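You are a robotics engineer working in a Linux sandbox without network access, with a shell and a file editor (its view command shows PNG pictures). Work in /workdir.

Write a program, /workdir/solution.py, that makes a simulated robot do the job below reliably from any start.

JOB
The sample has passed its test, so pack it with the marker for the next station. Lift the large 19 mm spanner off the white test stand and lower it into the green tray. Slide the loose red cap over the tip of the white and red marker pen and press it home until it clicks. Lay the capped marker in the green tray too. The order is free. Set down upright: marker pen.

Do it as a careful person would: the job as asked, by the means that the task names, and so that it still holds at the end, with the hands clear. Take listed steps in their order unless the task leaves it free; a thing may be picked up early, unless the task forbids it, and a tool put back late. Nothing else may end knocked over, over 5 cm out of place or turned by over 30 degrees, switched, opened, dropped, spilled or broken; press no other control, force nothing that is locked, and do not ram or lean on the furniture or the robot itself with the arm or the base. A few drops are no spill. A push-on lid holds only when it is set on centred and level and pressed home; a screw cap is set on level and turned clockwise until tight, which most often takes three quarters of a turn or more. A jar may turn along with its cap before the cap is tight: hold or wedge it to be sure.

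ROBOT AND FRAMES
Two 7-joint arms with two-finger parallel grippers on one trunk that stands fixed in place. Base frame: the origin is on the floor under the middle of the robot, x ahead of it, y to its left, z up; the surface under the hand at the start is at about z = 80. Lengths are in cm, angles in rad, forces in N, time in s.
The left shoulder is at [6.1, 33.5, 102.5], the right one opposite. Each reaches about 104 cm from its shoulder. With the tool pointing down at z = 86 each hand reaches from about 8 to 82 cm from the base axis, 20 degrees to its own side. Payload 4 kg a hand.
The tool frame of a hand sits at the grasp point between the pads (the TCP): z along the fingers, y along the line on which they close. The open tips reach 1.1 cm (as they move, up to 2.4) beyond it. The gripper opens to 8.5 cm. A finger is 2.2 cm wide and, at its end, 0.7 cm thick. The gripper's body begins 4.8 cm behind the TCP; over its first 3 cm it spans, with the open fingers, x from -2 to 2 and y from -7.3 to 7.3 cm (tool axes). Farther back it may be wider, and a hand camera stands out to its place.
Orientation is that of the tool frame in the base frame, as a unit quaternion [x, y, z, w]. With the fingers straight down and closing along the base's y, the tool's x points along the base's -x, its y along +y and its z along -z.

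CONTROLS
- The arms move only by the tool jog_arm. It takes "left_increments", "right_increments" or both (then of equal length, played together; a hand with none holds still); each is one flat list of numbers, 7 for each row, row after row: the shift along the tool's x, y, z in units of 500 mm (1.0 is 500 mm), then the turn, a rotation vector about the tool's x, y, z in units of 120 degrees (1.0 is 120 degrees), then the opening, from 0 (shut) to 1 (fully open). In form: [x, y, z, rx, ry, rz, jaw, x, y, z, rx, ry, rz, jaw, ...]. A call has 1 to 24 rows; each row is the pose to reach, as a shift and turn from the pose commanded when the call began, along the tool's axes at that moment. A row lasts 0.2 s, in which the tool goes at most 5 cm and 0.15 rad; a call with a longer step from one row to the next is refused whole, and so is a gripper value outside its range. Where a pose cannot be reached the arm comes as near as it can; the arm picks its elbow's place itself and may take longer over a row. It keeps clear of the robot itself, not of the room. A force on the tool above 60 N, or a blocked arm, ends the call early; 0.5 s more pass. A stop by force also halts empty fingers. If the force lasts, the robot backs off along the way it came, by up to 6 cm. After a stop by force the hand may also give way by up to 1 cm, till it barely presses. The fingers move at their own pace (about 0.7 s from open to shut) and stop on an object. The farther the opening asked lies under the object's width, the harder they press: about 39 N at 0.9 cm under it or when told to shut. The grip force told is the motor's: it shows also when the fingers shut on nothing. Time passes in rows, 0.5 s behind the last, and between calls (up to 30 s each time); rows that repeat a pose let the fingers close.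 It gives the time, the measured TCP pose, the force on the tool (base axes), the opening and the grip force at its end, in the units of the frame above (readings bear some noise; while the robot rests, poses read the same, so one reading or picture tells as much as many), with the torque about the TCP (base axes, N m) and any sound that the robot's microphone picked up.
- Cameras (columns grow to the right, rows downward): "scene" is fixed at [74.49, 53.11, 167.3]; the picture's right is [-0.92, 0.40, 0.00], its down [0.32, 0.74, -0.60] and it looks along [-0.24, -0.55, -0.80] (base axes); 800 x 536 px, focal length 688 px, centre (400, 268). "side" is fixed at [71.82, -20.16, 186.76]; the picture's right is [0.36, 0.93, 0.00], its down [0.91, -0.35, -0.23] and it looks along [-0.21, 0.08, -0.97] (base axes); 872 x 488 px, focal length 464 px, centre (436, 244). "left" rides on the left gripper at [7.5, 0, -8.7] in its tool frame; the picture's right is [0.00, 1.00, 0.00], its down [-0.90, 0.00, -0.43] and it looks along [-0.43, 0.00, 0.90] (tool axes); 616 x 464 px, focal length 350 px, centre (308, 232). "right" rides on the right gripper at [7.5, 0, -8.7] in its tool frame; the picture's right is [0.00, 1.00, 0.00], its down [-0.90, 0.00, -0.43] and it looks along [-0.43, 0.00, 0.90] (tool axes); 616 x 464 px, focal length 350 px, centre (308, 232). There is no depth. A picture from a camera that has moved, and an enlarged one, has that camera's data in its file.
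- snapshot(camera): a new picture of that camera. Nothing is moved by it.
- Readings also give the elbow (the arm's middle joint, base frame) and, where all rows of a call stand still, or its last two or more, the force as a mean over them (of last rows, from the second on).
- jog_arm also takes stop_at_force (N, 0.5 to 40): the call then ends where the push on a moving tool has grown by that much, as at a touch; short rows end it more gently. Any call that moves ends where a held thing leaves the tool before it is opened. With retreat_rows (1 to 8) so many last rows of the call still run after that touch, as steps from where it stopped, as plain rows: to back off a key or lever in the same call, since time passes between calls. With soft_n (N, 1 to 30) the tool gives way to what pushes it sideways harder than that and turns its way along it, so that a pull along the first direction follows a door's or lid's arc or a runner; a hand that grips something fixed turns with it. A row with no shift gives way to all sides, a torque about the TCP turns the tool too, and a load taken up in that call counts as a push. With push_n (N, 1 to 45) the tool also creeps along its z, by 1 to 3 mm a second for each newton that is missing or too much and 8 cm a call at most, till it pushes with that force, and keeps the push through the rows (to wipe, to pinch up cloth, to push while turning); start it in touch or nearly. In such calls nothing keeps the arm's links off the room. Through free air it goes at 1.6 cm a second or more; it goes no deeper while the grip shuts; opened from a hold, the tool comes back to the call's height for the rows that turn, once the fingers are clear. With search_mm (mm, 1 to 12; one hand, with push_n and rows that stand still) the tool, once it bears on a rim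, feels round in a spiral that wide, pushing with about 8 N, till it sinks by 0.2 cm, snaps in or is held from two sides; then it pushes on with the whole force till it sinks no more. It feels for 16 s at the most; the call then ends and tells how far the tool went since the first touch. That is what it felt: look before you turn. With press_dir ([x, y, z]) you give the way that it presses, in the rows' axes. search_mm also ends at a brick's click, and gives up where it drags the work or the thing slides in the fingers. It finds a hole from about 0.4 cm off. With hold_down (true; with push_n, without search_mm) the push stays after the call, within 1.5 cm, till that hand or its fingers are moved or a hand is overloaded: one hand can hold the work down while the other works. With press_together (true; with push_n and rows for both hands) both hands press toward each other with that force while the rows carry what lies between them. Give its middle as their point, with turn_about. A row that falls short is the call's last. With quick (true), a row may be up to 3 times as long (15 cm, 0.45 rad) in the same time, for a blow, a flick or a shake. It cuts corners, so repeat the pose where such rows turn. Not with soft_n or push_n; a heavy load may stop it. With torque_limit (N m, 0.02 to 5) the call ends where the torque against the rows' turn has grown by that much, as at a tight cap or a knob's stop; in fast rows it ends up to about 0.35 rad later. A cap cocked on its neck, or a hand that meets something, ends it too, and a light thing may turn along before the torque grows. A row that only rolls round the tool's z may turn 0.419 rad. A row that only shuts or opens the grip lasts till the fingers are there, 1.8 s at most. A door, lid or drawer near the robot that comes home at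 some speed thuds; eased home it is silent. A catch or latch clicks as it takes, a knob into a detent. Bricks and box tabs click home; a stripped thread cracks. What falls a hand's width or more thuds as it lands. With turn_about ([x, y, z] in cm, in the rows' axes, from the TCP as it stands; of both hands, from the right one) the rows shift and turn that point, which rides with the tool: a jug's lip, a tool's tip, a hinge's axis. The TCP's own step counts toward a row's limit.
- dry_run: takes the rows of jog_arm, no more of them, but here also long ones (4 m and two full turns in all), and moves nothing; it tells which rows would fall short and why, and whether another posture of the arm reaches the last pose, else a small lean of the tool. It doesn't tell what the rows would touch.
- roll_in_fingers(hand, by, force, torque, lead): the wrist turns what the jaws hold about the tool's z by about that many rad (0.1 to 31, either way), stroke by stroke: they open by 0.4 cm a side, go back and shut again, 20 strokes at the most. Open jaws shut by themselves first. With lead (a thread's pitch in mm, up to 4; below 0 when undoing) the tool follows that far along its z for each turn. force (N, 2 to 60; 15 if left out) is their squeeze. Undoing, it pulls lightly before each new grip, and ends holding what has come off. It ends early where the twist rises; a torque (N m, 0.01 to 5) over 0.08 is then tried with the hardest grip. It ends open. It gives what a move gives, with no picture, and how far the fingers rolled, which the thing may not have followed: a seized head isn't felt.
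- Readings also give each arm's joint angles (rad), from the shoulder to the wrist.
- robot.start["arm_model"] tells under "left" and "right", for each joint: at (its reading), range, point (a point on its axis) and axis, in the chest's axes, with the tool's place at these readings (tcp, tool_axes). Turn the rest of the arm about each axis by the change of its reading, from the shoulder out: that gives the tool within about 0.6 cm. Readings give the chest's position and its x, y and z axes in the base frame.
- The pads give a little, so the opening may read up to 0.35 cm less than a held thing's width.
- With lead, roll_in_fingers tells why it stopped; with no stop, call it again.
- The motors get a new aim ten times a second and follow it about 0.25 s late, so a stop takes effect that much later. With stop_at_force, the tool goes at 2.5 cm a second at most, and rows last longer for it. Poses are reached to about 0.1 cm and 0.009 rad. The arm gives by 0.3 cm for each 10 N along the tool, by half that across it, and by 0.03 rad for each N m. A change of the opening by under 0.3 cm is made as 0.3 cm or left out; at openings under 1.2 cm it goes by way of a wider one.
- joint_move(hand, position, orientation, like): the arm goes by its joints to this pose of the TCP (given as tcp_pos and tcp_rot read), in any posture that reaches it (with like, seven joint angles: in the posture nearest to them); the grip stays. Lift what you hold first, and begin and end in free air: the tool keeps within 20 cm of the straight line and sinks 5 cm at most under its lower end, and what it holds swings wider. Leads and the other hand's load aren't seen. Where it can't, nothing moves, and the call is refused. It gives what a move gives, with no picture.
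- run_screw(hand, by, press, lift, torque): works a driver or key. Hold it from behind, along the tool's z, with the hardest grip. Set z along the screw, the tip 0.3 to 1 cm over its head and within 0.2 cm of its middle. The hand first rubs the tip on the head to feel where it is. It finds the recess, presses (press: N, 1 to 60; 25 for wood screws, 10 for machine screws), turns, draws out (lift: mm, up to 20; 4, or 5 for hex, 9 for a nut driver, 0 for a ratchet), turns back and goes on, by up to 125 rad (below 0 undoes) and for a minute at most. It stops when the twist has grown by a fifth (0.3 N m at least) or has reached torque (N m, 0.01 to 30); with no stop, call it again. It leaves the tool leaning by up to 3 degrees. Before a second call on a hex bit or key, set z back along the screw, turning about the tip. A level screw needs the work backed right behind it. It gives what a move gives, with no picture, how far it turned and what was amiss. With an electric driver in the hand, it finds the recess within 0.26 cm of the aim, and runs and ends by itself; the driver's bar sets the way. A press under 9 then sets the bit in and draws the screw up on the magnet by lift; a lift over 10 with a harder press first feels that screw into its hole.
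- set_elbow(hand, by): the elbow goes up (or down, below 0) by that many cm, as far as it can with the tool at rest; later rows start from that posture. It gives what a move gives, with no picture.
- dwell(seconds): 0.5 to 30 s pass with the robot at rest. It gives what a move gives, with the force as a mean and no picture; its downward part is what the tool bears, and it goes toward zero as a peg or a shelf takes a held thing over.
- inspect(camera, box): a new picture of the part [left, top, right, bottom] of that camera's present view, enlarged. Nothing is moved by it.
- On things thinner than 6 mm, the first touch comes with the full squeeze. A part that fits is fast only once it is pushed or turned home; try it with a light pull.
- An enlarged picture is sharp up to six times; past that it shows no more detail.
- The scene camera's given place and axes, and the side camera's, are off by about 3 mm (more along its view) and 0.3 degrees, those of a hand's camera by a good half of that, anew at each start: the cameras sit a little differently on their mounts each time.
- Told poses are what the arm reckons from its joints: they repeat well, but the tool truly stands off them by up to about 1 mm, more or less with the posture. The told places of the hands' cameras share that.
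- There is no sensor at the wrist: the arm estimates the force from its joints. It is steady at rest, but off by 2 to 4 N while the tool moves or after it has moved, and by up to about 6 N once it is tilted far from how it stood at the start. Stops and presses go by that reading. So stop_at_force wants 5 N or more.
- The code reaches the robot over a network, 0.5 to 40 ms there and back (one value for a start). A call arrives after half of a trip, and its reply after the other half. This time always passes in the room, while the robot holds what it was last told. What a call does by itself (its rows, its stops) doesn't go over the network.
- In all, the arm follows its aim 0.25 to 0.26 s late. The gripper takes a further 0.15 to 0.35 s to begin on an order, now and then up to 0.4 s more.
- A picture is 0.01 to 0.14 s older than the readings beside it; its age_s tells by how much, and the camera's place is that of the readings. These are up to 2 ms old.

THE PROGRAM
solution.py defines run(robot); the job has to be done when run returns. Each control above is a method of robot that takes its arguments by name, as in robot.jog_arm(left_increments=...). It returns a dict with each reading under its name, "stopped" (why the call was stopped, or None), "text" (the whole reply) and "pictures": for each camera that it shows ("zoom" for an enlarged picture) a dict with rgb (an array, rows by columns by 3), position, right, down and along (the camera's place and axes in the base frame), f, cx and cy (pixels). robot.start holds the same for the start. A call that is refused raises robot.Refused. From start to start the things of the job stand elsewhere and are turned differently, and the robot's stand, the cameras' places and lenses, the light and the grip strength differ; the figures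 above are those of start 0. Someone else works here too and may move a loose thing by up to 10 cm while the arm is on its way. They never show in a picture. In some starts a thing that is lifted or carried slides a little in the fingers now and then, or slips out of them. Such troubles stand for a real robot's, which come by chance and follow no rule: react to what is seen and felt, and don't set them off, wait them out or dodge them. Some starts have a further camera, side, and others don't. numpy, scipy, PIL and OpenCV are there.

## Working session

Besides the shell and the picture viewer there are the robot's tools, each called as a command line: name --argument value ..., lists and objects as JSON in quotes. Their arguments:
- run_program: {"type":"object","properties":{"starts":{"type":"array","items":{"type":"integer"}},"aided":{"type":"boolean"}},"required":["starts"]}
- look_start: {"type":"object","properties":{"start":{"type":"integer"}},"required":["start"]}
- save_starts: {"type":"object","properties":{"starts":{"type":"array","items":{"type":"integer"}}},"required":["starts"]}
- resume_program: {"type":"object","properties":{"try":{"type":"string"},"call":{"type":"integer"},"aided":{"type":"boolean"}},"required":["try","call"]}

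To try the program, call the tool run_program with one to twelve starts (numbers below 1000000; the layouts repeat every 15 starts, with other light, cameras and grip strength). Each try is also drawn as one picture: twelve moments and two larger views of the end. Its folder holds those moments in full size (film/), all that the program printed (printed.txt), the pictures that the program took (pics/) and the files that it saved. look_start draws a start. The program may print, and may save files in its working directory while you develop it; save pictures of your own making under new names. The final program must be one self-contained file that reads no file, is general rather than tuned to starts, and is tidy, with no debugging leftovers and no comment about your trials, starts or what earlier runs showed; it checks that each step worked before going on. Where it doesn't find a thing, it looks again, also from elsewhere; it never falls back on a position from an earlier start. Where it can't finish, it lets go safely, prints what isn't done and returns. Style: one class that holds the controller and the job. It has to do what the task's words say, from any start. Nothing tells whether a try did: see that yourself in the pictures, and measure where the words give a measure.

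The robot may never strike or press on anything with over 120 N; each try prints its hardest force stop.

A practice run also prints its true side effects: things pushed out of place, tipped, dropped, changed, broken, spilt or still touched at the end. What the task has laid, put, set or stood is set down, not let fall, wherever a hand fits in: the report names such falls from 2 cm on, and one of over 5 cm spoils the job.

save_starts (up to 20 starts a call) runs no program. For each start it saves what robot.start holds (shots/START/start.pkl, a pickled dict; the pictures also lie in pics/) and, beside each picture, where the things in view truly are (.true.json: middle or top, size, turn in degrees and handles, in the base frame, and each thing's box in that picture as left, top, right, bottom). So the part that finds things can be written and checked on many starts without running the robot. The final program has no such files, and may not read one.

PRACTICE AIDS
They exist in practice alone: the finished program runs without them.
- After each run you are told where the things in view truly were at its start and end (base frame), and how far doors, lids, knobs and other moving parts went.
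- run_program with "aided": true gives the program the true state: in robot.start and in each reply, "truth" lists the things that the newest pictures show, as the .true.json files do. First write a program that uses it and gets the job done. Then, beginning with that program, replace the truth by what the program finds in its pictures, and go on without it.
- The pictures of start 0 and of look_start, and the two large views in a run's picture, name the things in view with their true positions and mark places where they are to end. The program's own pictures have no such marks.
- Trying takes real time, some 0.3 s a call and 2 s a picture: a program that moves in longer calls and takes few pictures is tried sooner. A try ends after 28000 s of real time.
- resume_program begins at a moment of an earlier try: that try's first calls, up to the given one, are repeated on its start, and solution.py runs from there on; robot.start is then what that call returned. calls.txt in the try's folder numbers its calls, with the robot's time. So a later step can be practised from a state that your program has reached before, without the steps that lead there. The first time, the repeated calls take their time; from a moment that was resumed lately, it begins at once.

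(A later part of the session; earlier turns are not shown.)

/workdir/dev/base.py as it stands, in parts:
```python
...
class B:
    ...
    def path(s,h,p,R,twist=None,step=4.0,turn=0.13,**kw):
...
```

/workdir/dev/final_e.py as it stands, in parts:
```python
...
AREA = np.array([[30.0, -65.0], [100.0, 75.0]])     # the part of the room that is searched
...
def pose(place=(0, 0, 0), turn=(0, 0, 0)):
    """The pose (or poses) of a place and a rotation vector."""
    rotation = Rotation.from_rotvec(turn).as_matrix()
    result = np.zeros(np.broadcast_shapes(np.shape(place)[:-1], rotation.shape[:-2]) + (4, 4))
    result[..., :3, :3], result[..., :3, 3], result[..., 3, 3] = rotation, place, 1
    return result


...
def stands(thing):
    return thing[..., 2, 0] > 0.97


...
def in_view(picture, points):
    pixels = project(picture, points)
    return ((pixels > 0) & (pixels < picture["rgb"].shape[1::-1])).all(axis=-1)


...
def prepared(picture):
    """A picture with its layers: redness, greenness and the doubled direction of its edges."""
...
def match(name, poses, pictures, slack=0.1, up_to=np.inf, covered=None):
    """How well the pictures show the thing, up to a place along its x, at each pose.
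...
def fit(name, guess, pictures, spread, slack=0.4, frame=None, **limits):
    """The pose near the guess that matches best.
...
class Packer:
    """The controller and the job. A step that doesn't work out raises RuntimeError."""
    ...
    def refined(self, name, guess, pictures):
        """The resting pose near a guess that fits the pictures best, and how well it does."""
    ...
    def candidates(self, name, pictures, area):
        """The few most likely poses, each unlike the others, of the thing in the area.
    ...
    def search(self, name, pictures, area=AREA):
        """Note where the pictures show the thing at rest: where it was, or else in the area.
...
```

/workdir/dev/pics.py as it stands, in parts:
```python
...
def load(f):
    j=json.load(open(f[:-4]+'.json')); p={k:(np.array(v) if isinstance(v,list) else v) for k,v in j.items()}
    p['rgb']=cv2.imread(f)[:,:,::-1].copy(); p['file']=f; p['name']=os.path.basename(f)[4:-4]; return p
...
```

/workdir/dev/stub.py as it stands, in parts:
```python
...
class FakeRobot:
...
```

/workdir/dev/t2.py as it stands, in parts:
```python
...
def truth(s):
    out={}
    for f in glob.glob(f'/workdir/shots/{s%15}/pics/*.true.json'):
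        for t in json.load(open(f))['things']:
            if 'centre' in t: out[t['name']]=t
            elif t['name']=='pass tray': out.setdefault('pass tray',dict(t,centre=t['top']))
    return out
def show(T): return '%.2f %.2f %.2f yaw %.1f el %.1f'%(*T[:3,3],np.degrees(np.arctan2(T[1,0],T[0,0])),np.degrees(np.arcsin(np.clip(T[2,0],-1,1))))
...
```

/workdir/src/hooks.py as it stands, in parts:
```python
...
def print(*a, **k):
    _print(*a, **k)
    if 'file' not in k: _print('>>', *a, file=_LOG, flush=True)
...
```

View /workdir/runs/056_start416/film.png

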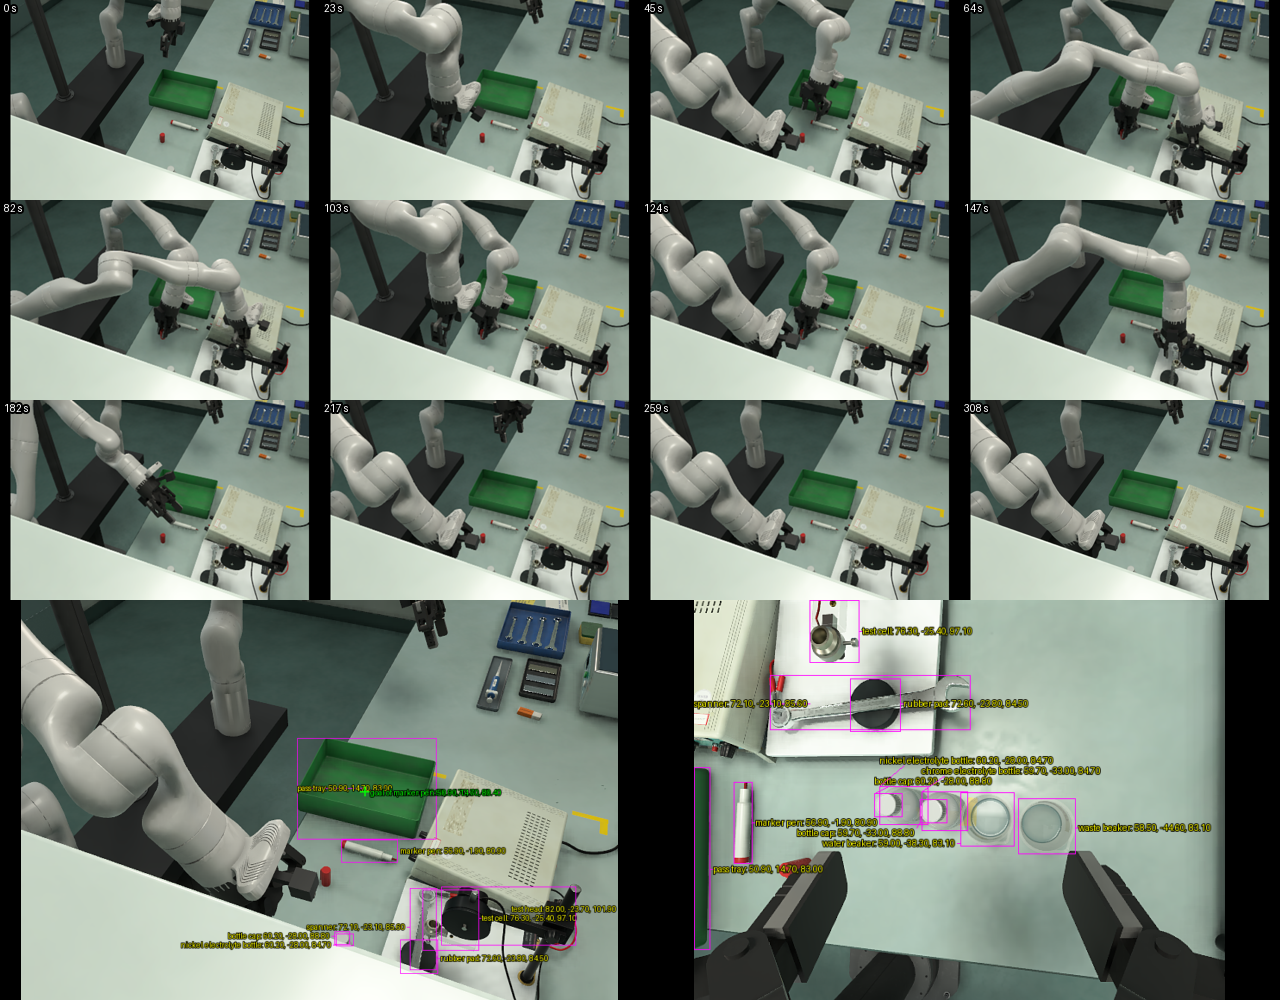

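```bash
cd /workdir; sed -n 75,409p src/a_head.py
```

```text
    return result


def turned(axis, degrees):
    return pose(turn=np.multiply.outer(np.radians(degrees), axis))


def carried(poses, points):
    """Points given in the frame of each pose, in the frame that the poses are given in."""
    return points @ np.swapaxes(poses[..., :3, :3], -1, -2) + poses[..., None, :3, 3]


def moved(change, balls):
    return np.column_stack([carried(change, balls[:, :3]), balls[:, 3]])


def raised(poses, height):
    return pose((0, 0, height)) @ poses


def backed(tools, distance):
    return tools @ pose((0, 0, -distance))


def gap_between(a, b):
    """The distance and the angle in degrees between poses."""
    change = inv(a) @ b
    cosine = (np.trace(change, axis1=-2, axis2=-1) - 2) / 2
    return norm(change[..., :3, 3], axis=-1), np.degrees(np.arccos(np.clip(cosine, -1, 1)))


def swing(start, end):
    """The shortest turn from one direction to another, as a rotation vector."""
    axis = np.cross(start, end)
    return unit(axis) * np.arctan2(norm(axis), start @ end)


def stands(thing):
    return thing[..., 2, 0] > 0.97


def propped(thing):
    return (abs(thing[..., 2, 0]) > 0.01) & ~stands(thing)


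def hand_balls(opening):
    """The gripper, its camera and the wrist as balls (x, y, z, radius) in the tool's frame."""
    tip, half = finger_tip(opening), opening / 2
    finger = [(x, half + 0.35, tip - z, 0.45) for x in (-0.65, 0.65) for z in (0.45, 1.8, 3.2)]
    finger += [(0, half + 1.2, tip - 4.8, 1.4), (0, 3.2 + 0.6 * half, tip - 6.6, 1.4),
               (0, 4.8 + 0.25 * half, -6.5, 1.5), (0, 3.4, -8.5, 2.0), (6, 2.2, -15.5, 3.0)]
    body = [(0, 0, -8.5, 3.6), (0, 0, -12, 3.9), (-4.2, 0, -9.2, 2.0), (-4.2, 0, -11.5, 2.0),
            (8, 0, -10, 2.4), *((0, 0, -z, 4.7) for z in range(16, 35, 4))]
    return np.vstack([finger, np.multiply(finger, (1, -1, 1, 1)), body])


def finger_tip(opening):
    return 2.4 - 1.3 * (opening / OPEN) ** 2


def thing_balls(name):
    if name == "spanner":
        return np.array([(*point[:2], 0, 0.35) for point in OUTLINES[name][0][::2]])
    start, end = ROUND[name][0][0], ROUND[name][-1][1]
    return np.array([(x, 0, 0, 0.9) for x in np.linspace(start + 0.9, end - 0.9, 7)])


def project(picture, points):
    """Pixel places of points; not a number behind the camera."""
    local = (points - picture["position"]) @ picture["axes"]
    scale = picture["f"] / np.where(local[..., 2:] > 1, local[..., 2:], np.nan)
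    return local[..., :2] * scale + (picture["cx"] - 0.5, picture["cy"] - 0.5)


def sample(image, pixels):
    """The image's values at a 2-D array of pixel places; not a number outside it."""
    pixels = np.nan_to_num(pixels, nan=-9).astype(np.float32)
    return cv2.remap(image, pixels, None, cv2.INTER_LINEAR, borderValue=(np.nan,) * 4)


def in_view(picture, points):
    pixels = project(picture, points)
    return ((pixels > 0) & (pixels < picture["rgb"].shape[1::-1])).all(axis=-1)


def outline(name):
    """Points, tangents, colours and part numbers along a thing's edges.

    The edges run anticlockwise round what they enclose, as seen from the thing's +z.
    Of the rims of a round thing, only the half on that side is given.
    """
    def arc(centre, first, second, start, end, count):
        angles = np.radians(np.linspace(start, end, count + 1))[:, None]
        return centre + first * np.cos(angles) + second * np.sin(angles)

    parts = []
    for start, end, radius, colour in ROUND.get(name, ()):
        edge = np.linspace((start, -radius, 0), (end, -radius, 0), 5 + int(2 * (end - start)))
        sides = [edge, edge[::-1] * (1, -1, 1)]
        rim = 0.94 * radius
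        rims = [arc(s * X, rim * Z, way * rim * Y, -70, 70, 2 + int(7 * radius))
                for s, way in ((start, -1), (end, 1)) if colour == RED]
        groups = [[stroke] for stroke in sides + rims] if rims and end - start > 2 else [sides + rims]
        parts += [(colour, strokes) for strokes in groups]
    if name == "spanner":
        shaft = np.linspace((-9.5, 0.52, 0), (7, 0.78, 0), 21)
        half = [shaft[:11], shaft[10:], arc(10.65 * X, 2 * X, 2 * Y, 55, 160, 10)]
        ring = [arc(-11.45 * X + 0.15 * Z, 1.43 * X, 1.43 * Y, a, a + 90, 5) for a in range(45, 360, 90)]
        root = arc(11.1 * X, X, Y, 115, 245, 7)
        parts = [(PLAIN, [stroke]) for stroke in (*half, *(h * (1, -1, 1) for h in half), *ring, root)]
    if name == "jaw":       # the spanner's open jaw is slanted, which tells its two faces apart
        flats = [np.linspace((0, y, 0), (1.7, y, 0), 8) for y in (-1.1, -0.95, -0.8, 0.8, 0.95, 1.1)]
        parts = [(PLAIN, [carried(pose(11 * X) @ turned(Z, -15), flat) for flat in flats])]
    if name == "tray":
        corners = np.array([(1, 1), (-1, 1), (-1, -1), (1, -1)]) * TRAY[:2]
        parts = [(GREEN, [np.linspace((*corners[i - 1], z), (*corners[i], z), 13) for z in (0, TRAY[2])])
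                 for i in range(4)]
    rows = [((a + b) / 2, unit(b - a), colour, number)
            for number, (colour, strokes) in enumerate(parts)
            for stroke in strokes for a, b in zip(stroke, stroke[1:])]
    return [np.array(column) for column in zip(*rows)]


OUTLINES = {name: outline(name) for name in (*LYING, "jaw", "tray")}


def prepared(picture):
    """A picture with its layers: redness, greenness and the doubled direction of its edges."""
    r, g, b = cv2.split(cv2.GaussianBlur(picture["rgb"].astype(np.float32), (0, 0), 0.7))
    shades = cv2.merge([np.log(r + g + b + 60), np.log((g + 20) / (r + 20))])
    shades -= cv2.GaussianBlur(shades, (0, 0), 2.5)
    slope = np.gradient(shades, axis=1) + 1j * np.gradient(shades, axis=0)
    power = (abs(slope) ** 2).sum(axis=-1).astype(np.float32)
    edges = (slope ** 2).sum(axis=-1) / (power / 2 + cv2.GaussianBlur(power, (0, 0), 2.5) + 0.015 ** 2)
    layers = np.dstack([np.clip(3.5 * (r - np.maximum(g, b)) / (r + 40) - 0.1, 0, 1),
                        np.clip(8 * (g - np.maximum(r, b)) / (g + 30) - 0.5, 0, 1),
                        edges.real, edges.imag]).astype(np.float32)
    axes = np.column_stack([picture[key] for key in ("right", "down", "along")])
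    return dict(picture, layers={0: layers}, axes=axes)


def blurred(picture, pixels):
    """The picture's layers blurred by about so many pixels, and the blur that was used."""
    blur = 2.0 ** np.clip(np.round(np.log2(pixels)), 0, 5)
    if blur not in picture["layers"]:
        picture["layers"][blur] = cv2.GaussianBlur(picture["layers"][0], (0, 0), blur)
    return picture["layers"][blur], blur


def evidence(name, poses, picture, slack):
    """How well each outline point, at each pose, lies on an edge of its kind (up to 1)."""
    points, tangents, colours, _ = OUTLINES[name]
    if name in ROUND:
        eye = carried(inv(poses), picture["position"][None])[:, 0]
        poses = poses @ pose(turn=np.outer(np.arctan2(-eye[:, 1], eye[:, 2]), X))
        # An end that faces the camera is bounded by the far half of its rim.
        first, last = ROUND[name][0][0], ROUND[name][-1][1]
        facing = np.isclose(points[:, 0], np.clip(eye[:, :1], first, last))
        mirror = np.where(facing[..., None], (1, 1, -1), 1)
        points, tangents = points * mirror, tangents * mirror
    pixels = project(picture, carried(poses, points))
    along = unit(project(picture, carried(poses, points + 0.1 * tangents)) - pixels)
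    distance = np.median(norm(poses[:, :3, 3] - picture["position"], axis=1))
    layers, blur = blurred(picture, slack * picture["f"] / distance)
    across = along[..., ::-1] * (-1, 1)
    step = sample(layers, pixels - 1.5 * blur * across) - sample(layers, pixels + 1.5 * blur * across)
    edge = sample(layers, pixels)[..., 2:] @ (1, -1j) * (across @ (1, 1j)) ** 2
    return np.choose(colours, (step[..., RED], step[..., GREEN], edge.real * blur ** 0.3))


def pooled(views):
    """The mean over the views that show a point, counting for less where they are few."""
    return np.nansum(views, axis=0) / (np.isfinite(views).sum(axis=0) + 0.5)


def combined(parts, weights=None):
    """One score from those of a thing's parts, which is high only where all are seen."""
    return np.exp(np.average(np.log(np.maximum(parts, 0) + 0.03), axis=0, weights=weights)) - 0.03


def match(name, poses, pictures, slack=0.1, up_to=np.inf, covered=None):
    """How well the pictures show the thing, up to a place along its x, at each pose.

    Some of its parts may lie outside the pictures or, but for a marker's tail, at covered points.
    """
    views = np.array([evidence(name, poses, picture, slack) for picture in pictures])
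    points, _, _, parts = OUTLINES[name]
    if covered:
        views[:, covered(carried(poses, points)) & ((points[:, 0] > 0) | (name == "spanner"))] = np.nan
    used = points[:, 0] < up_to
    members = used & (parts == np.unique(parts[used])[:, None])
    members = members / members.sum(axis=1, keepdims=True)
    shown = members @ np.isfinite(views).any(axis=0).T + 1e-6
    return combined(members @ pooled(views).T / shown, shown) * np.minimum(shown.mean(axis=0) / 0.6, 1) ** 2


def fit(name, guess, pictures, spread, slack=0.4, frame=None, **limits):
    """The pose near the guess that matches best.

    The spread is in cm along, and degrees about, the axes of the frame, or else of the guess.
    """
    def varied(draws):
        return frame @ pose(*np.hsplit(draws * spread, 2)) @ inv(frame) @ guess

    frame = guess if frame is None else frame
    random = np.random.default_rng(0)
    spread = np.array(spread) * np.repeat((1, np.pi / 180), 3)
    mean, cover = np.zeros(6), np.eye(6)
    for step in np.geomspace(slack, 0.05, 14):
        draws = np.clip(random.multivariate_normal(mean, cover, 160), -4, 4)
        scores = match(name, varied(draws), pictures, step, **limits)
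        best = draws[np.argsort(0.0005 * (draws ** 2).sum(axis=1) - scores)[:20]]
        cover = 0.3 * cover + 0.7 * (best - mean).T @ (best - mean) / len(best)
        mean = best.mean(axis=0)
    return varied(mean)


def level_grid(cell, height, area=AREA):
    axes = [np.arange(low, high, cell) for low, high in area.T]
    return np.stack(np.meshgrid(*axes, height, indexing="ij"), axis=-1)


def patches(pictures, colour, height, area):
    """Where the patches of a colour would be if they were at that height."""
    places = []
    for picture in pictures:
        mask = (picture["layers"][0][..., colour] > 0.5).astype(np.uint8)
        _, _, stats, centres = cv2.connectedComponentsWithStats(mask)
        for count, centre in zip(stats[1:, cv2.CC_STAT_AREA], centres[1:]):
            ray = picture["axes"] @ (*(centre + 0.5 - (picture["cx"], picture["cy"])), picture["f"])
            size = (height - picture["position"][2]) / ray[2]
            place = picture["position"] + size * ray
            sized = 0.15 < count * size ** 2 < 30 if colour == RED else count * size ** 2 > 60
            if (size > 0 and sized and (np.clip(place[:2], *area) == place[:2]).all()
                    and all(norm(place - known) > 0.4 for known in places)):
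                places.append(place)
    return places


def spanner_guesses(pictures, height, area, cell=0.4):
    """The level poses at that height where the edges of all pictures best form a spanner."""
    grid = level_grid(cell, height, area)[:, :, 0]
    views = []
    for picture in pictures:
        pixels = project(picture, grid)
        layers, _ = blurred(picture, 0.15 * picture["f"] / max(picture["position"][2] - height, 5))
        edges = sample(layers, pixels)[..., 2:] @ (1, 1j)
        normal = np.sqrt(edges).conj()
        slope = [(normal * (np.gradient(pixels, axis=i) @ (1, 1j))).real for i in (0, 1)]
        views.append(abs(edges) * np.exp(2j * np.arctan2(slope[1], slope[0])))
    size = [fft.next_fast_len(n) for n in grid.shape[:2]]
    spectrum = fft.fft2(pooled(views).astype(np.complex64), size)
    points, tangents, _, parts = OUTLINES["spanner"]
    headings = np.arange(0, 360, 3)
    scores = []
    for spin in np.exp(1j * np.radians(headings)):
        places = np.round(points @ (1, 1j, 0) * spin / cell)
        stencils = np.zeros((parts.max() + 1, *size), np.complex64)
        np.add.at(stencils, (parts, places.real.astype(int), places.imag.astype(int)),
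                  -(tangents @ (1, 1j, 0) * spin) ** 2 / np.bincount(parts)[parts])
        scores.append(combined(fft.ifft2(spectrum * fft.fft2(stencils).conj()).real))
    scores = np.array(scores)[:, :len(grid), :grid.shape[1]]
    best = scores.max(axis=0)
    peaks = np.argwhere(best == ndimage.maximum_filter(best, 9))
    peaks = peaks[np.argsort(-best[tuple(peaks.T)])[:6]]
    return [pose(grid[i, j]) @ turned(Z, headings[scores[:, i, j].argmax()]) for i, j in peaks]


def guesses(name, pictures, area):
    """Poses in the area at which the pictures may show the thing: level, propped up or upright."""
    if name == "tray":
        return [pose((*place[:2], BENCH)) @ turned(Z, heading) for heading in range(0, 180, 15)
                for place in patches(pictures, GREEN, BENCH + TRAY[2] / 2, area)]
    found = []
    if name == "spanner":
        leans = [pose(end * X) @ turned(Z, heading) @ turned(Y, np.sign(end) * rise) @ pose(-end * X)
                 for end, heading, rise in product((-12, 11.5), range(-6, 7, 3), range(6, 49, 6))]
        for floor in (BENCH, BENCH + 2, PLATE_TOP, PAD_TOP):
            for guess in spanner_guesses(pictures, floor + 0.6, area):
                found.extend(guess @ [np.eye(4), *leans])
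        return found
    headings = turned(Z, np.arange(0, 360, 15 if name == "cap" else 5))
    first, last = ROUND[name][0][0], ROUND[name][-1][1]
    rises = range(-45, 61, 15) if name == "pen" else [0]
    for middle in [(start + end) / 2 for start, end, _, colour in ROUND[name] if colour == RED]:
        for floor, rise in [(PLATE_TOP, 0), (BENCH, 90), *((BENCH, rise) for rise in rises)]:
            sine = np.sin(np.radians(rise))
            height = floor + LYING[name] * np.sqrt(1 - sine ** 2) + middle * sine - min(first * sine, last * sine)
            turns = headings[:1 if rise == 90 else None] @ turned(Y, -rise) @ pose(-middle * X)
            for place in patches(pictures, RED, height + 0.2, area):
                found.extend(pose(place) @ turns)
    return found


def hollowness(cap, picture):
    """How much darker the middle of the cap's end at -x is than its rim (0 for the closed end)."""
    radii = np.array([0.15, 0.3, 0.45, 0.8])[:, None, None]
    rings = radii * turned(X, np.arange(0, 360, 15))[:, :3, 2] + ROUND["cap"][0][0] * X
    red = sample(picture["rgb"][..., 0].astype(np.float32), project(picture, carried(cap, rings)))
    return 1 - np.percentile(red[:3], 25) / np.median(red[3])


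def tray_pixels(picture, tray):
    """Which pixels show the tray."""
    corners = np.array(list(product((-1, 1), (-1, 1), (0, 1)))) * (TRAY + 0.5)
    pixels = project(picture, carried(tray, corners))
    hull = np.zeros(picture["rgb"].shape[:2], np.uint8)
    if np.isfinite(pixels).all():
        cv2.fillConvexPoly(hull, cv2.convexHull(pixels.astype(np.int32)), 1)
    return (hull > 0) & (picture["layers"][0][..., GREEN] > 0.5)


def bare_pixels(picture, seeds):
    """Which pixels show the bare bench: those joined to the seeds by an even, like colour."""
    shades = np.log(cv2.GaussianBlur(picture["rgb"].astype(np.float32), (0, 0), 1.2) + 20)
    pixels = project(picture, seeds[None])
    seen = np.isfinite(sample(shades, pixels)[0, :, 0])
    if seen.sum() < 30:
        return np.zeros(shades.shape[:2], bool)
    at = tuple(np.round(pixels[0, seen]).astype(int).T[::-1])
    shades -= np.median(shades[at], axis=0)
    light = shades.mean(axis=-1)
    slope = np.hypot(*np.gradient(light - cv2.GaussianBlur(light, (0, 0), 4)))
    like = (norm(shades - light[..., None], axis=-1) < 0.06) & (light > -0.7) & (slope < 0.008)
    labels, _ = ndimage.label(ndimage.binary_opening(like, iterations=2))
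    seeded = np.bincount(labels[at], minlength=labels.max() + 1) >= min(0.08 * seen.sum(), 25)
    return ndimage.binary_dilation(seeded[labels] & (labels > 0), iterations=2)


def seen_through(pictures, masks, points):
    """Whether at least two of the pictures have their mask behind each point of a grid."""
    rows = points.reshape(len(points), -1, 3)
    votes = sum(sample(mask.astype(np.float32), project(picture, rows)) > 0.5
                for picture, mask in zip(pictures, masks))
    return votes.reshape(points.shape[:-1]) >= 2
```

```bash
cd /workdir; cat dev/t2.py; cat dev/stub.py | head -70; python3 - <<'E'
from PIL import Image
names=['000_left','000_right','005_left','008_left','016_right','020_right']
ims=[Image.open(f'runs/056_start416/pics/{n}.png').convert('RGB') for n in names]
W,H=ims[0].size
o=Image.new('RGB',(W*3,H*2))
for i,m in enumerate(ims): o.paste(m,((i%3)*W,(i//3)*H))
o.save('/tmp/m416.png'); print(o.size)
E
```

```text
import sys,time,json,glob; sys.path.insert(0,'/workdir/dev')
exec(open('/workdir/src/a_head.py').read())
import pics as PP
def truth(s):
    out={}
    for f in glob.glob(f'/workdir/shots/{s%15}/pics/*.true.json'):
        for t in json.load(open(f))['things']:
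            if 'centre' in t: out[t['name']]=t
            elif t['name']=='pass tray': out.setdefault('pass tray',dict(t,centre=t['top']))
    return out
def show(T): return '%.2f %.2f %.2f yaw %.1f el %.1f'%(*T[:3,3],np.degrees(np.arctan2(T[1,0],T[0,0])),np.degrees(np.arcsin(np.clip(T[2,0],-1,1))))
def load(run):
    out=[];seen=set()
    for x in PP.run(run):
        k=tuple(np.round(x['position'],1))+(round(x['f']),)
        if k not in seen: seen.add(k); out.append(prepared(x))
    return out
if __name__=='__main__':
  for s in map(int,sys.argv[2:]):
    pcs=load(f'009_start{s}'); tr=truth(s)
    print('start',s,len(pcs))
    for name,key in (('cap','marker cap'),('marker','marker pen'),('tray','pass tray'),('spanner','spanner')):
        if name[0] not in sys.argv[1]: continue
        t0=time.time()
        if name=='cap': G=[pose(b)@turned(Y,-90) for b in patches(pcs,RED,82.2)]; sp=(0,.4,.4,0,0,0); reach=.4
        if name=='marker': G=[pose(b)@turned(Z,a)@pose((5.5,0,0)) for b in patches(pcs,RED,80.9) for a in range(0,360,5)]; sp=(.4,.4,0,0,0,3); reach=.4
        if name=='tray': G=[pose((b[0],b[1],80))@turned(Z,a) for b in patches(pcs,GREEN,83) for a in range(0,180,15)]; sp=(2.5,2.5,0,0,0,8); reach=2
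        if name=='spanner': G=[g for h in (80.8,82.5,84.2,85.9) for g in spanner_guesses(pcs,h)]; sp=(.4,.3,.5,0,0,1.5); reach=.3
        G=np.array(G); t1=time.time()
        sc=match(name,G,pcs,reach); t2=time.time()
        keep=[]
        for i in np.argsort(-sc):
            if all(norm(G[i][:3,3]-G[k][:3,3])>5 or abs(G[i][:3,0]@G[k][:3,0])<.8 for k in keep): keep.append(i)
            if len(keep)==3: break
        print(' ',name,len(G),'true',*[tr.get(key,{}).get(k) for k in('centre','yaw')],'t %.1f %.1f'%(t1-t0,t2-t1))
        for i in keep[:2]:
            t0=time.time(); T=fit(name,G[i],pcs,sp,reach)
            print('     %.2f'%sc[i],show(T),'%.2f'%match(name,T[None],pcs)[0],np.round([match(name,T[None],[x])[0] for x in pcs],2),'%.1fs'%(time.time()-t0))
def draw(x,items,crop=None,k=2):
    im=cv2.resize(x['rgb'],None,fx=k,fy=k,interpolation=cv2.INTER_CUBIC); allp=[]
    for name,T in items:
        pts=OUTLINES[name][0]
        if name in ROUND:
            eye=carried(inv(T),x['position'][None])[0]; T=T@pose(turn=np.arctan2(-eye[1],eye[2])*X); pts=pts*np.where(np.isclose(pts[:,0],np.clip(eye[0],ROUND[name][0][0],ROUND[name][-1][1]))[:,None],(1,1,-1),1)
        for u in project(x,carried(T,pts)):
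            if np.isfinite(u).all(): cv2.circle(im,tuple(int(round(v)) for v in (u+.5)*k-.5),2,(0,0,255) if name!='cap' else (255,255,0),-1); allp.append(u)
    if crop and allp:
        c=(np.min(allp,0)+np.max(allp,0))/2*k; h=crop*k
        im=cv2.getRectSubPix(im,(int(2*h),int(2*h)),tuple(map(float,c)))
    return im
def pic(run,n): return prepared(PP.load(glob.glob(f'/workdir/runs/{run}/pics/{n:03d}_*.png')[0]))
import sys,pickle,json,glob,time
sys.path.insert(0,'/workdir/dev')
from t2 import *
exec(open('/workdir/src/b_job.py').read())
class FakeRobot:
    class Refused(Exception): pass
    def __init__(s,start): s.start=pickle.load(open(f'/workdir/shots/{start%15}/start.pkl','rb'))
    def dry_run(s,**k): return {'text':''}
def stub(run):
    s=int(run.split('start')[1])
    p=Packer(FakeRobot(s)); p.now=dict(p.now)
    p.__dict__.update(pickle.load(open(f'/workdir/runs/{run}/map.pkl','rb')))
    filled=p.field<0; p.field=ndimage.distance_transform_edt(~filled)-ndimage.distance_transform_edt(filled)+filled-.5 # signed
    cells=level_grid(1.0,BENCH)[:,:,0]
    p.front=cells[np.argmax(p.bare.sum(axis=1)>15),0,0]
    return p
def settool(p,hand,T):
    p.now[hand+'_tcp_pos']=T[:3,3].tolist(); p.now[hand+'_tcp_rot']=Rotation.from_matrix(T[:3,:3]).as_quat().tolist()
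def toolof(p,hand,x):
    f=p.first_pictures[hand]; a=pose(x['position']); a[:3,:3]=x['axes']; b=pose(f['position']); b[:3,:3]=f['axes']
    return a@inv(b)@p.first_tools[hand]
(1848, 928)
```

View /tmp/m416.png

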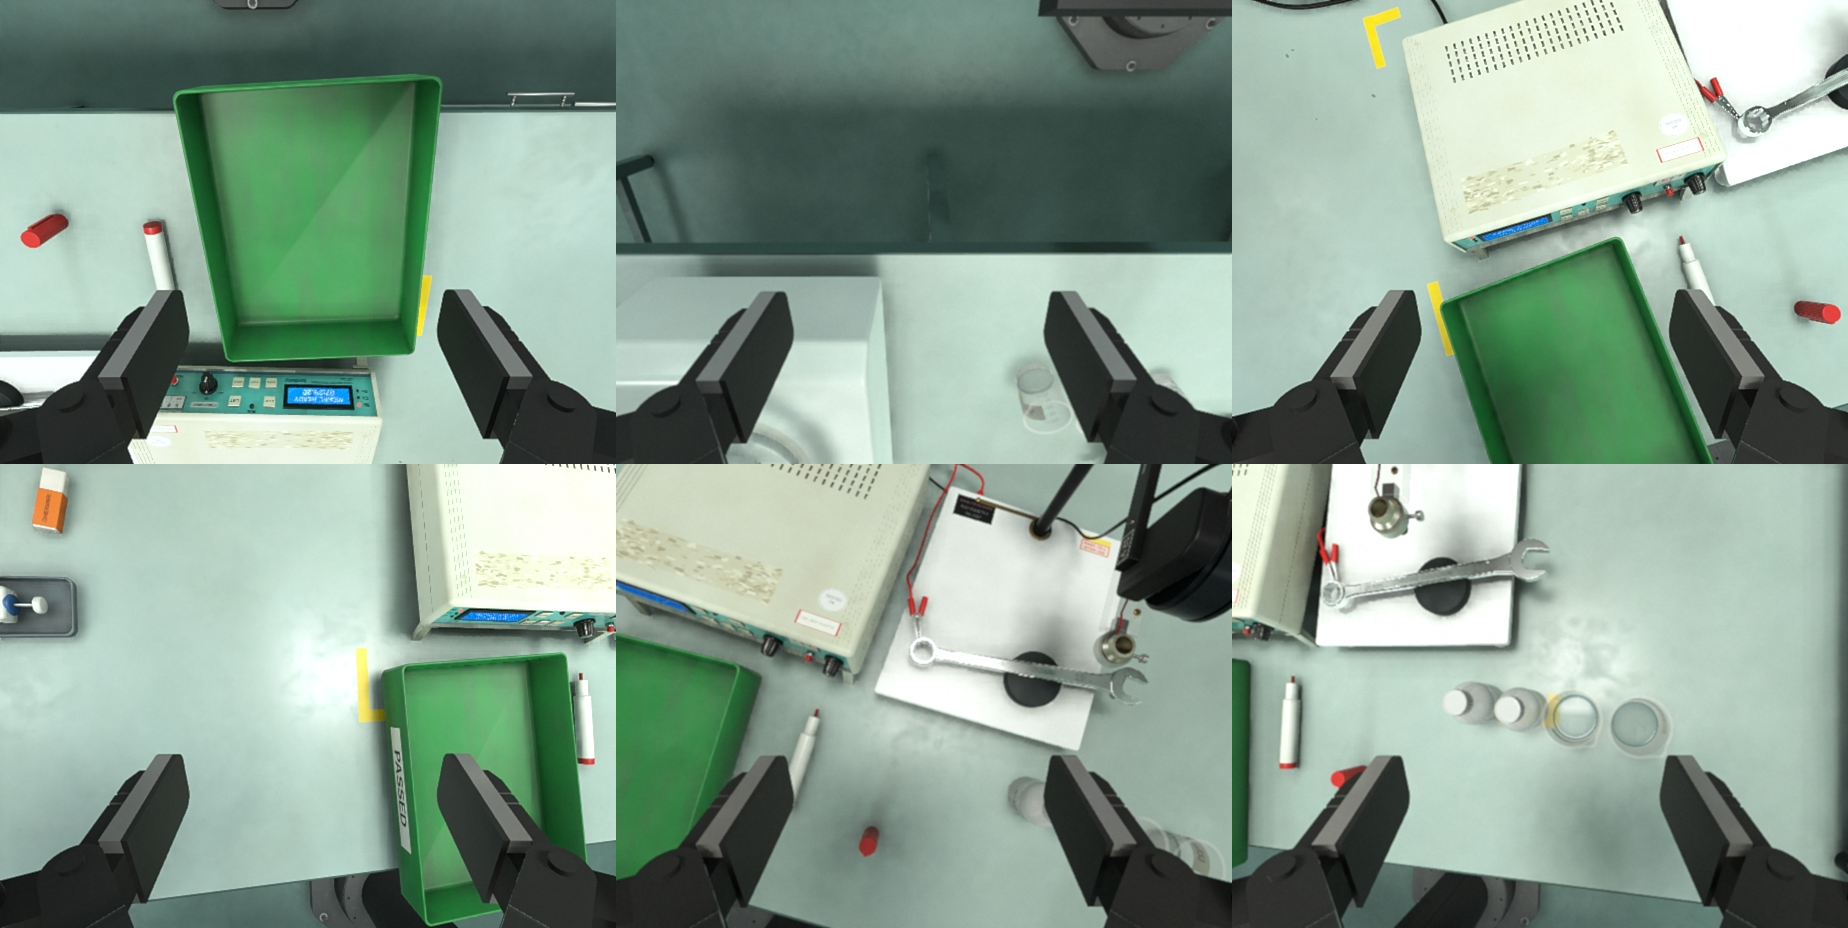

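```bash
cd /workdir/dev; cat pics.py; cat > t32.py <<'E'
from stub import *
run='056_start416'
pcs=[prepared(PP.load(f'/workdir/runs/{run}/pics/{n}.png')) for n in ['000_left','000_right','005_left','008_left','016_right','020_right']]
p=Packer(FakeRobot(416))
for name in ('tray','cap'):
    p.search(name,pcs); print(name,show(p.rests[name]))
name='marker'
for g in p.candidates(name,pcs,AREA):
    f,s=p.refined(name,g,pcs); print(show(g),'->',show(f),'%.3f'%s,np.round([match(name,f[None],[x],.15)[0] for x in pcs],2))
T=pose((56.9,-1.9,80.9))
f,s=p.refined(name,T,pcs); print('true',show(f),s,np.round([match(name,f[None],[x],.15)[0] for x in pcs],2))
print(p.search(name,pcs),show(p.rests[name]))
p.search('spanner',pcs); print(show(p.rests['spanner']))
E
python3 t32.py
```

```text
import json,glob,numpy as np,cv2,os
def load(f):
    j=json.load(open(f[:-4]+'.json')); p={k:(np.array(v) if isinstance(v,list) else v) for k,v in j.items()}
    p['rgb']=cv2.imread(f)[:,:,::-1].copy(); p['file']=f; p['name']=os.path.basename(f)[4:-4]; return p
def run(d): return [load(f) for f in sorted(glob.glob(f'/workdir/runs/{d}/pics/*.png'))]
def grid(ims,cols,w,out='/workdir/dev/m.png'):
    ims=[cv2.resize(i if i.ndim==3 else np.dstack([i]*3),(w,int(i.shape[0]*w/i.shape[1])),interpolation=cv2.INTER_AREA) for i in ims]
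    h=max(i.shape[0] for i in ims); W=np.zeros((h*((len(ims)+cols-1)//cols),w*cols,3),np.uint8)
    for k,i in enumerate(ims): W[(k//cols)*h:(k//cols)*h+i.shape[0],(k%cols)*w:(k%cols+1)*w]=i
    cv2.imwrite(out,W[:,:,::-1])
def proj(p,P):
    d=np.asarray(P,float)-p['position']; z=d@p['along']
    return np.stack([p['cx']+p['f']*(d@p['right'])/z,p['cy']+p['f']*(d@p['down'])/z],-1)
def rect(p,o,a,b,ra,rb,k):
    A,B=np.meshgrid(np.arange(ra[0],ra[1],1/k),np.arange(rb[0],rb[1],1/k))
    uv=proj(p,o+A[...,None]*a+B[...,None]*b).astype(np.float32)-.5
    im=cv2.remap(p['rgb'],uv[...,0],uv[...,1],cv2.INTER_CUBIC)
    for x in range(int(np.ceil(ra[0])),int(ra[1])+1):
        for y in range(int(np.ceil(rb[0])),int(rb[1])+1):
            cv2.circle(im,(int((x-ra[0])*k),int((y-rb[0])*k)),2 if x%5 or y%5 else 4,(255,0,0),-1)
    return im
tray 50.80 15.13 80.00 yaw 2.9 el 0.0
cap 51.16 -11.98 82.20 yaw 0.0 el 90.0
56.83 -2.20 81.10 yaw 0.0 el 0.0 -> 56.95 -2.03 80.90 yaw -3.0 el 0.0 0.148 [ 0.07 -0.    0.14  0.08  0.04  0.05]
56.73 -2.20 81.10 yaw 180.0 el 0.0 -> 56.67 -2.02 80.90 yaw -175.6 el 0.0 0.152 [ 0.03 -0.    0.1   0.14  0.06  0.14]
82.05 -8.50 84.90 yaw 10.0 el 0.0 -> 82.22 -8.45 86.05 yaw 4.3 el 0.0 0.180 [-0.   -0.    0.14 -0.    0.14  0.12]
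68.56 11.23 81.10 yaw -95.0 el 0.0 -> 68.74 11.53 80.90 yaw -94.2 el 0.0 0.100 [ 0.03 -0.    0.05  0.07  0.06  0.08]
true 56.56 -1.65 80.90 yaw 0.6 el 0.0 0.16001684028536264 [ 0.05 -0.    0.01  0.04  0.13  0.29]
True 82.22 -8.45 86.05 yaw 4.3 el 0.0
73.08 -22.46 85.65 yaw -81.8 el 0.0
```

```bash
cd /workdir/dev; nproc; cat ../src/hooks.py | sed -n 1,74p; cat > surveys.py <<'E'
import glob,os,re
def surveys():
    out={}
    for d in sorted(glob.glob('/workdir/runs/*_start*')):
        n=int(os.path.basename(d)[:3]); s=int(d.split('start')[1])
        fs=sorted(glob.glob(d+'/pics/*.png'))
        names=[os.path.basename(f)[:-4] for f in fs]
        if n<20 or '000_left' not in names: continue
        later=[x for x in names if not x.startswith('000')]
        k=next((i for i,x in enumerate(later) if 'scene' in x),None)
        if k!=4: continue
        out[s]=(os.path.basename(d),['000_left','000_right']+later[:4])
    return out
if __name__=='__main__':
    o=surveys(); print(len(o),sorted(o))
E
python3 surveys.py
```

```text
2


# ---------------- development hooks ----------------
import time as _time, traceback as _tb, pickle as _pickle
_LOG = open('log.txt', 'w'); _CALLS = open('calls.pkl', 'wb')
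def _log(*a):
    print(*a, file=_LOG, flush=True)
def _show(T):
    return '(%.2f %.2f %.2f h%.1f e%.1f)' % (*T[:3, 3], np.degrees(np.arctan2(T[1, 0], T[0, 0])), np.degrees(np.arcsin(np.clip(T[2, 0], -1, 1))))
_TRUE = {}; _NAMES = {'marker': 'marker pen', 'pen': 'marker pen', 'cap': 'marker cap', 'spanner': 'spanner', 'tray': 'pass tray'}
class _Spy:
    def __init__(s, robot): s.r = robot; s.start = robot.start; s.Refused = robot.Refused; s.n = 0; s.t = 0; s.pics = 0
    def __getattr__(s, name):
        def call(**kw):
            s.n += 1
            try: reply = getattr(s.r, name)(**kw)
            except s.r.Refused as e: _log('   REFUSED', name, e); raise
            s.t = reply.get('time_s', s.t)
            if name in ('jog_arm', 'joint_move', 'dry_run'):
                _pickle.dump((s.n, name, kw, {k: v for k, v in reply.items() if k not in ('pictures', 'truth')}), _CALLS); _CALLS.flush()
            if s.n > 900: raise SystemError('too many calls')
            if name in ('snapshot', 'inspect'):
                s.pics += 1
                for t in reply.get('truth') or []:
                    if 'centre' in t and t['name'] in _TRUE and ('bottle' in t['name'] and 'cap' not in t['name'] or 'beaker' in t['name'] or 'pad' in t['name']) and norm(np.subtract(t['centre'], _TRUE[t['name']][0])) > 0.12: _log('   !! MOVED', t['name'], _TRUE[t['name']], t['centre'], s.n)
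                    if 'centre' in t: _TRUE[t['name']] = (t['centre'], t.get('yaw'), t.get('tilt'), s.n)
            extra = [l for l in reply['text'].split('\n') if l and not l.startswith(('left_', 'right_', 'chest', 'time_s', 'left joints allow', 'right joints allow', 'stops so far'))]
            opts = {k: v for k, v in kw.items() if 'increments' not in k}
            if name == 'jog_arm' and (extra or opts):
                h = 'left' if 'left_increments' in kw else 'right'
                _log('   #%d jog' % s.n, h, list(opts), reply[h + '_tcp_pos'], 'F', reply[h + '_contact_force'], 'w', reply[h + '_width'], ' | '.join(extra).replace('the force on the tool changed by as much as was asked','touch').split('; the commanded')[0][:170])
            if name == 'dry_run' and 'short' in reply['text']: _log('   #%d dry' % s.n, __import__('re').sub(r'row [\d, ]+ \(', '(', reply['text'])[:130].replace('\n', ' | '))
            return reply
        return call
def _wrap(name, after):
    plain = getattr(Packer, name)
    def wrapped(self, *a, **k):
        t0 = _time.process_time()
        result = plain(self, *a, **k)
        _log('#%d %.0fs %s' % (self.robot.n, self.robot.t, name), after(self, result, *a, **k), 'cpu %.1f' % (_time.process_time() - t0))
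        return result
    setattr(Packer, name, wrapped)
_LAST = []
_match = match
def match(name, poses, pictures, *a, **k):
    r = _match(name, poses, pictures, *a, **k)
    if len(poses) in (1, 3): _LAST.extend(np.round(r, 2).tolist())
    return r
def _scores():
    r = list(_LAST)[-7:]; _LAST.clear(); return r
_wrap('search', lambda s, r, name, pics, *a: f"{name} {_show(s.rests[name]) if r else 'NOT SEEN'} {_scores()} n{len(pics)} true {_TRUE.get(_NAMES[name])}")
_wrap('look_in_hand', lambda s, r, hand, *a: f"{hand} {r} grip {_show(s.grip[hand])} at {_show(s.held_pose(hand))} {_scores()} true {_TRUE.get(_NAMES[s.held[hand]])}")
_wrap('close_in', lambda s, r, hand, name, g, l: f"{hand} {name} " + ('None' if r is None else 'tool %s z %s in thing %s crowd %.2f' % (_show(r), np.round(r[:3, 2], 2), np.round((inv(s.rests[name]) @ r)[:3, 3], 2), s.crowding(hand, r[None], 4.0, name, True)[0])))
_wrap('find_mouth', lambda s, r, hand: f"{_show(s.rests['cap'])} true {_TRUE.get('marker cap')}")
_hol = hollowness
def hollowness(c, p):
    r = _hol(c, p); _log('   hollow %.2f' % r, np.round(carried(inv(c), p['position'][None])[0])); return r
_wrap('pick', lambda s, r, hand, name, *a: f"{hand} {name} {r} " + (f"grip {_show(s.grip[hand])} w {s.now[hand + '_width']}" if r else ''))
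_wrap('put', lambda s, r, hand, tray=False, *a: f"{hand} tray={tray} {r} " + ' '.join(f'{k}{_show(v)}' for k, v in s.rests.items()))
_wrap('meeting', lambda s, r: f"{_show(r[0])} right z {np.round((r[0] @ inv(s.grip['right']))[:3, 2], 2)} left z {np.round((r[0] @ r[1] @ inv(s.grip['left']))[:3, 2], 2)}")
_wrap('sight_joint', lambda s, r: f"{r} {np.round(s.cap_on_marker()[:3, 3], 2)} tilt {np.round(np.degrees(s.cap_on_marker()[1:3, 0]), 1)} L {_show(s.grip['left'])} R {_show(s.grip['right'])} {_scores()}")
_wrap('cap_marker', lambda s, r: '')
_wrap('check_tray', lambda s, r: f'face down {s.face_down}')
_wrap('seize', lambda s, r, hand, name, T: f"{hand} {name} {_show(T)} z {np.round(s.tool(hand)[:3, 2], 2)} F {s.now[hand + '_contact_force']} w {s.now[hand + '_width']}")
_wrap('survey', lambda s, r: (_pickle.dump({k: v for k, v in s.__dict__.items() if k in ('bare', 'field', 'pad', 'rests')}, open('map.pkl', 'wb')), f'pad {s.pad}')[1])
_print = print
def print(*a, **k):
    _print(*a, **k)
    if 'file' not in k: _print('>>', *a, file=_LOG, flush=True)
def run(robot):
    spy = _Spy(robot)
    try: Packer(spy).work()
    except Exception: print(_tb.format_exc()[-1200:])
    print('calls', spy.n, 'pictures', spy.pics, 'time', spy.t)
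90 [15, 17, 20, 22, 27, 35, 40, 41, 42, 43, 44, 46, 50, 52, 105, 106, 107, 108, 109, 110, 111, 112, 113, 114, 115, 116, 117, 118, 119, 124, 125, 126, 210, 211, 212, 213, 214, 215, 216, 217, 218, 219, 220, 221, 229, 230, 231, 232, 233, 235, 300, 301, 302, 303, 304, 305, 306, 307, 308, 309, 310, 311, 317, 320, 321, 323, 325, 400, 401, 402, 403, 404, 405, 406, 407, 408, 409, 410, 411, 412, 414, 415, 416, 417, 418, 419, 420, 421, 422, 423]
```

```bash
cd /workdir/dev; cat > t33.py <<'E'
import os; os.environ['OMP_NUM_THREADS']='1'
from stub import *
from surveys import surveys
cv2.setNumThreads(1)
part=int(sys.argv[1]); out=[]
for k,(s,(run,names)) in enumerate(sorted(surveys().items())):
    if k%2!=part: continue
    pcs=[prepared(PP.load(f'/workdir/runs/{run}/pics/{n}.png')) for n in names]
    p=Packer(FakeRobot(s)); tr=truth(s)
    for name,key in (('marker','marker pen'),('cap','marker cap')):
        c=np.array(tr[key]['centre']) if key in tr else None
        if c is None:
            m=np.array(tr['marker pen']['centre']); c=m+(-6,-10.1,1.3)
        for g in p.candidates(name,pcs,AREA)[:4]:
            f,sc=p.refined(name,g,pcs)
            near=norm(f[:3,3]-c)<1.5
            kind='true' if near and (f[0,0]>.95 if name=='marker' else stands(f)) else 'flip' if near else 'decoy'
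            frame=pose(f[:3,3],np.arctan2(-f[0,1],f[1,1])*Z)
            seen=[x for x in pcs if in_view(x,f[:3,3])]
            own=[fit(name,f,[x],(.25,.25,0,0,0,0 if stands(f) else 1.5),.3,frame) for x in seen]
            single=[match(name,o[None],[x],.15)[0] for o,x in zip(own,seen)]
            shifted=[dict(x,position=x['position']+f[:3,3]-o[:3,3]) for o,x in zip(own,seen)]
            out.append(dict(s=s,name=name,kind=kind,pose=f,A=sc,wide=match(name,f[None],pcs,.35)[0],single=single,B=match(name,f[None],shifted,.15)[0] if seen else 0,
               asis=[match(name,f[None],[x],.15)[0] for x in seen]))
    pickle.dump(out,open(f'/tmp/t33_{part}.pkl','wb'))
E
(python3 t33.py 0 & python3 t33.py 1; wait) 2>&1 | tail -5
cat > t33s.py <<'E'
import pickle,numpy as np
R=sum((pickle.load(open(f'/tmp/t33_{i}.pkl','rb')) for i in (0,1)),[])
for r in R:
    s=sorted(r['single'])[::-1]+[0,0]; r['best']=s[0]; r['top2']=(s[0]+s[1])/2; r['second']=s[1]
for name in ('marker','cap'):
    for key in ('A','wide','B','best','top2','second'):
        rows=[]
        for s in sorted({r['s'] for r in R}):
            g=lambda k:max([r[key] for r in R if r['s']==s and r['name']==name and r['kind']==k],default=0)
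            rows.append((s,g('true'),g('flip'),g('decoy')))
        a=np.array(rows); ratio=a[:,1]/np.maximum(a[:,2:].max(1),1e-3); o=np.argsort(ratio)[:4]
        print(name,key,'true',np.round(np.percentile(a[:,1],(0,5,50)),2),'flip',np.round(np.percentile(a[:,2],(50,95,100)),2),'decoy',np.round(np.percentile(a[:,3],(50,95,100)),2),'worst ratio',[(int(a[i,0]),round(float(ratio[i]),2)) for i in o])
E
python3 t33s.py
```

```text
marker A true [0.15 0.22 0.29] flip [0.18 0.22 0.23] decoy [0.17 0.21 0.25] worst ratio [(416, 0.82), (306, 1.09), (124, 1.1), (44, 1.11)]
marker wide true [0.18 0.21 0.28] flip [0.19 0.22 0.25] decoy [0.15 0.24 0.26] worst ratio [(306, 0.96), (231, 1.02), (111, 1.06), (416, 1.09)]
marker B true [0.17 0.3  0.39] flip [0.2  0.24 0.25] decoy [0.18 0.26 0.28] worst ratio [(229, 0.94), (416, 1.04), (231, 1.05), (404, 1.15)]
marker best true [0.29 0.33 0.38] flip [0.2  0.25 0.28] decoy [0.25 0.28 0.31] worst ratio [(304, 1.13), (402, 1.18), (231, 1.19), (230, 1.19)]
marker top2 true [0.24 0.31 0.37] flip [0.19 0.22 0.24] decoy [0.21 0.25 0.27] worst ratio [(217, 1.14), (305, 1.19), (304, 1.23), (22, 1.24)]
marker second true [0.18 0.28 0.35] flip [0.18 0.2  0.21] decoy [0.19 0.24 0.26] worst ratio [(217, 0.86), (22, 0.98), (401, 0.99), (305, 1.11)]
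cap A true [0.28 0.33 0.48] flip [0.   0.16 0.23] decoy [0.19 0.24 0.25] worst ratio [(323, 1.34), (219, 1.54), (416, 1.56), (233, 1.83)]
cap wide true [0.34 0.46 0.65] flip [0.   0.24 0.3 ] decoy [0.28 0.32 0.34] worst ratio [(323, 1.3), (233, 1.39), (219, 1.5), (414, 1.79)]
cap B true [0.29 0.42 0.67] flip [0.   0.21 0.31] decoy [0.25 0.29 0.31] worst ratio [(219, 1.57), (323, 1.63), (414, 1.89), (309, 1.96)]
cap best true [0.48 0.5  0.52] flip [0.   0.2  0.33] decoy [0.43 0.51 0.53] worst ratio [(108, 1.01), (301, 1.02), (420, 1.02), (216, 1.02)]
cap top2 true [0.24 0.48 0.51] flip [0.   0.18 0.22] decoy [0.27 0.33 0.37] worst ratio [(301, 1.39), (213, 1.45), (300, 1.58), (108, 1.59)]
cap second true [-0.    0.47  0.5 ] flip [0.   0.15 0.2 ] decoy [0.12 0.19 0.22] worst ratio [(114, -0.0), (301, 2.29), (419, 2.47), (15, 2.51)]
```

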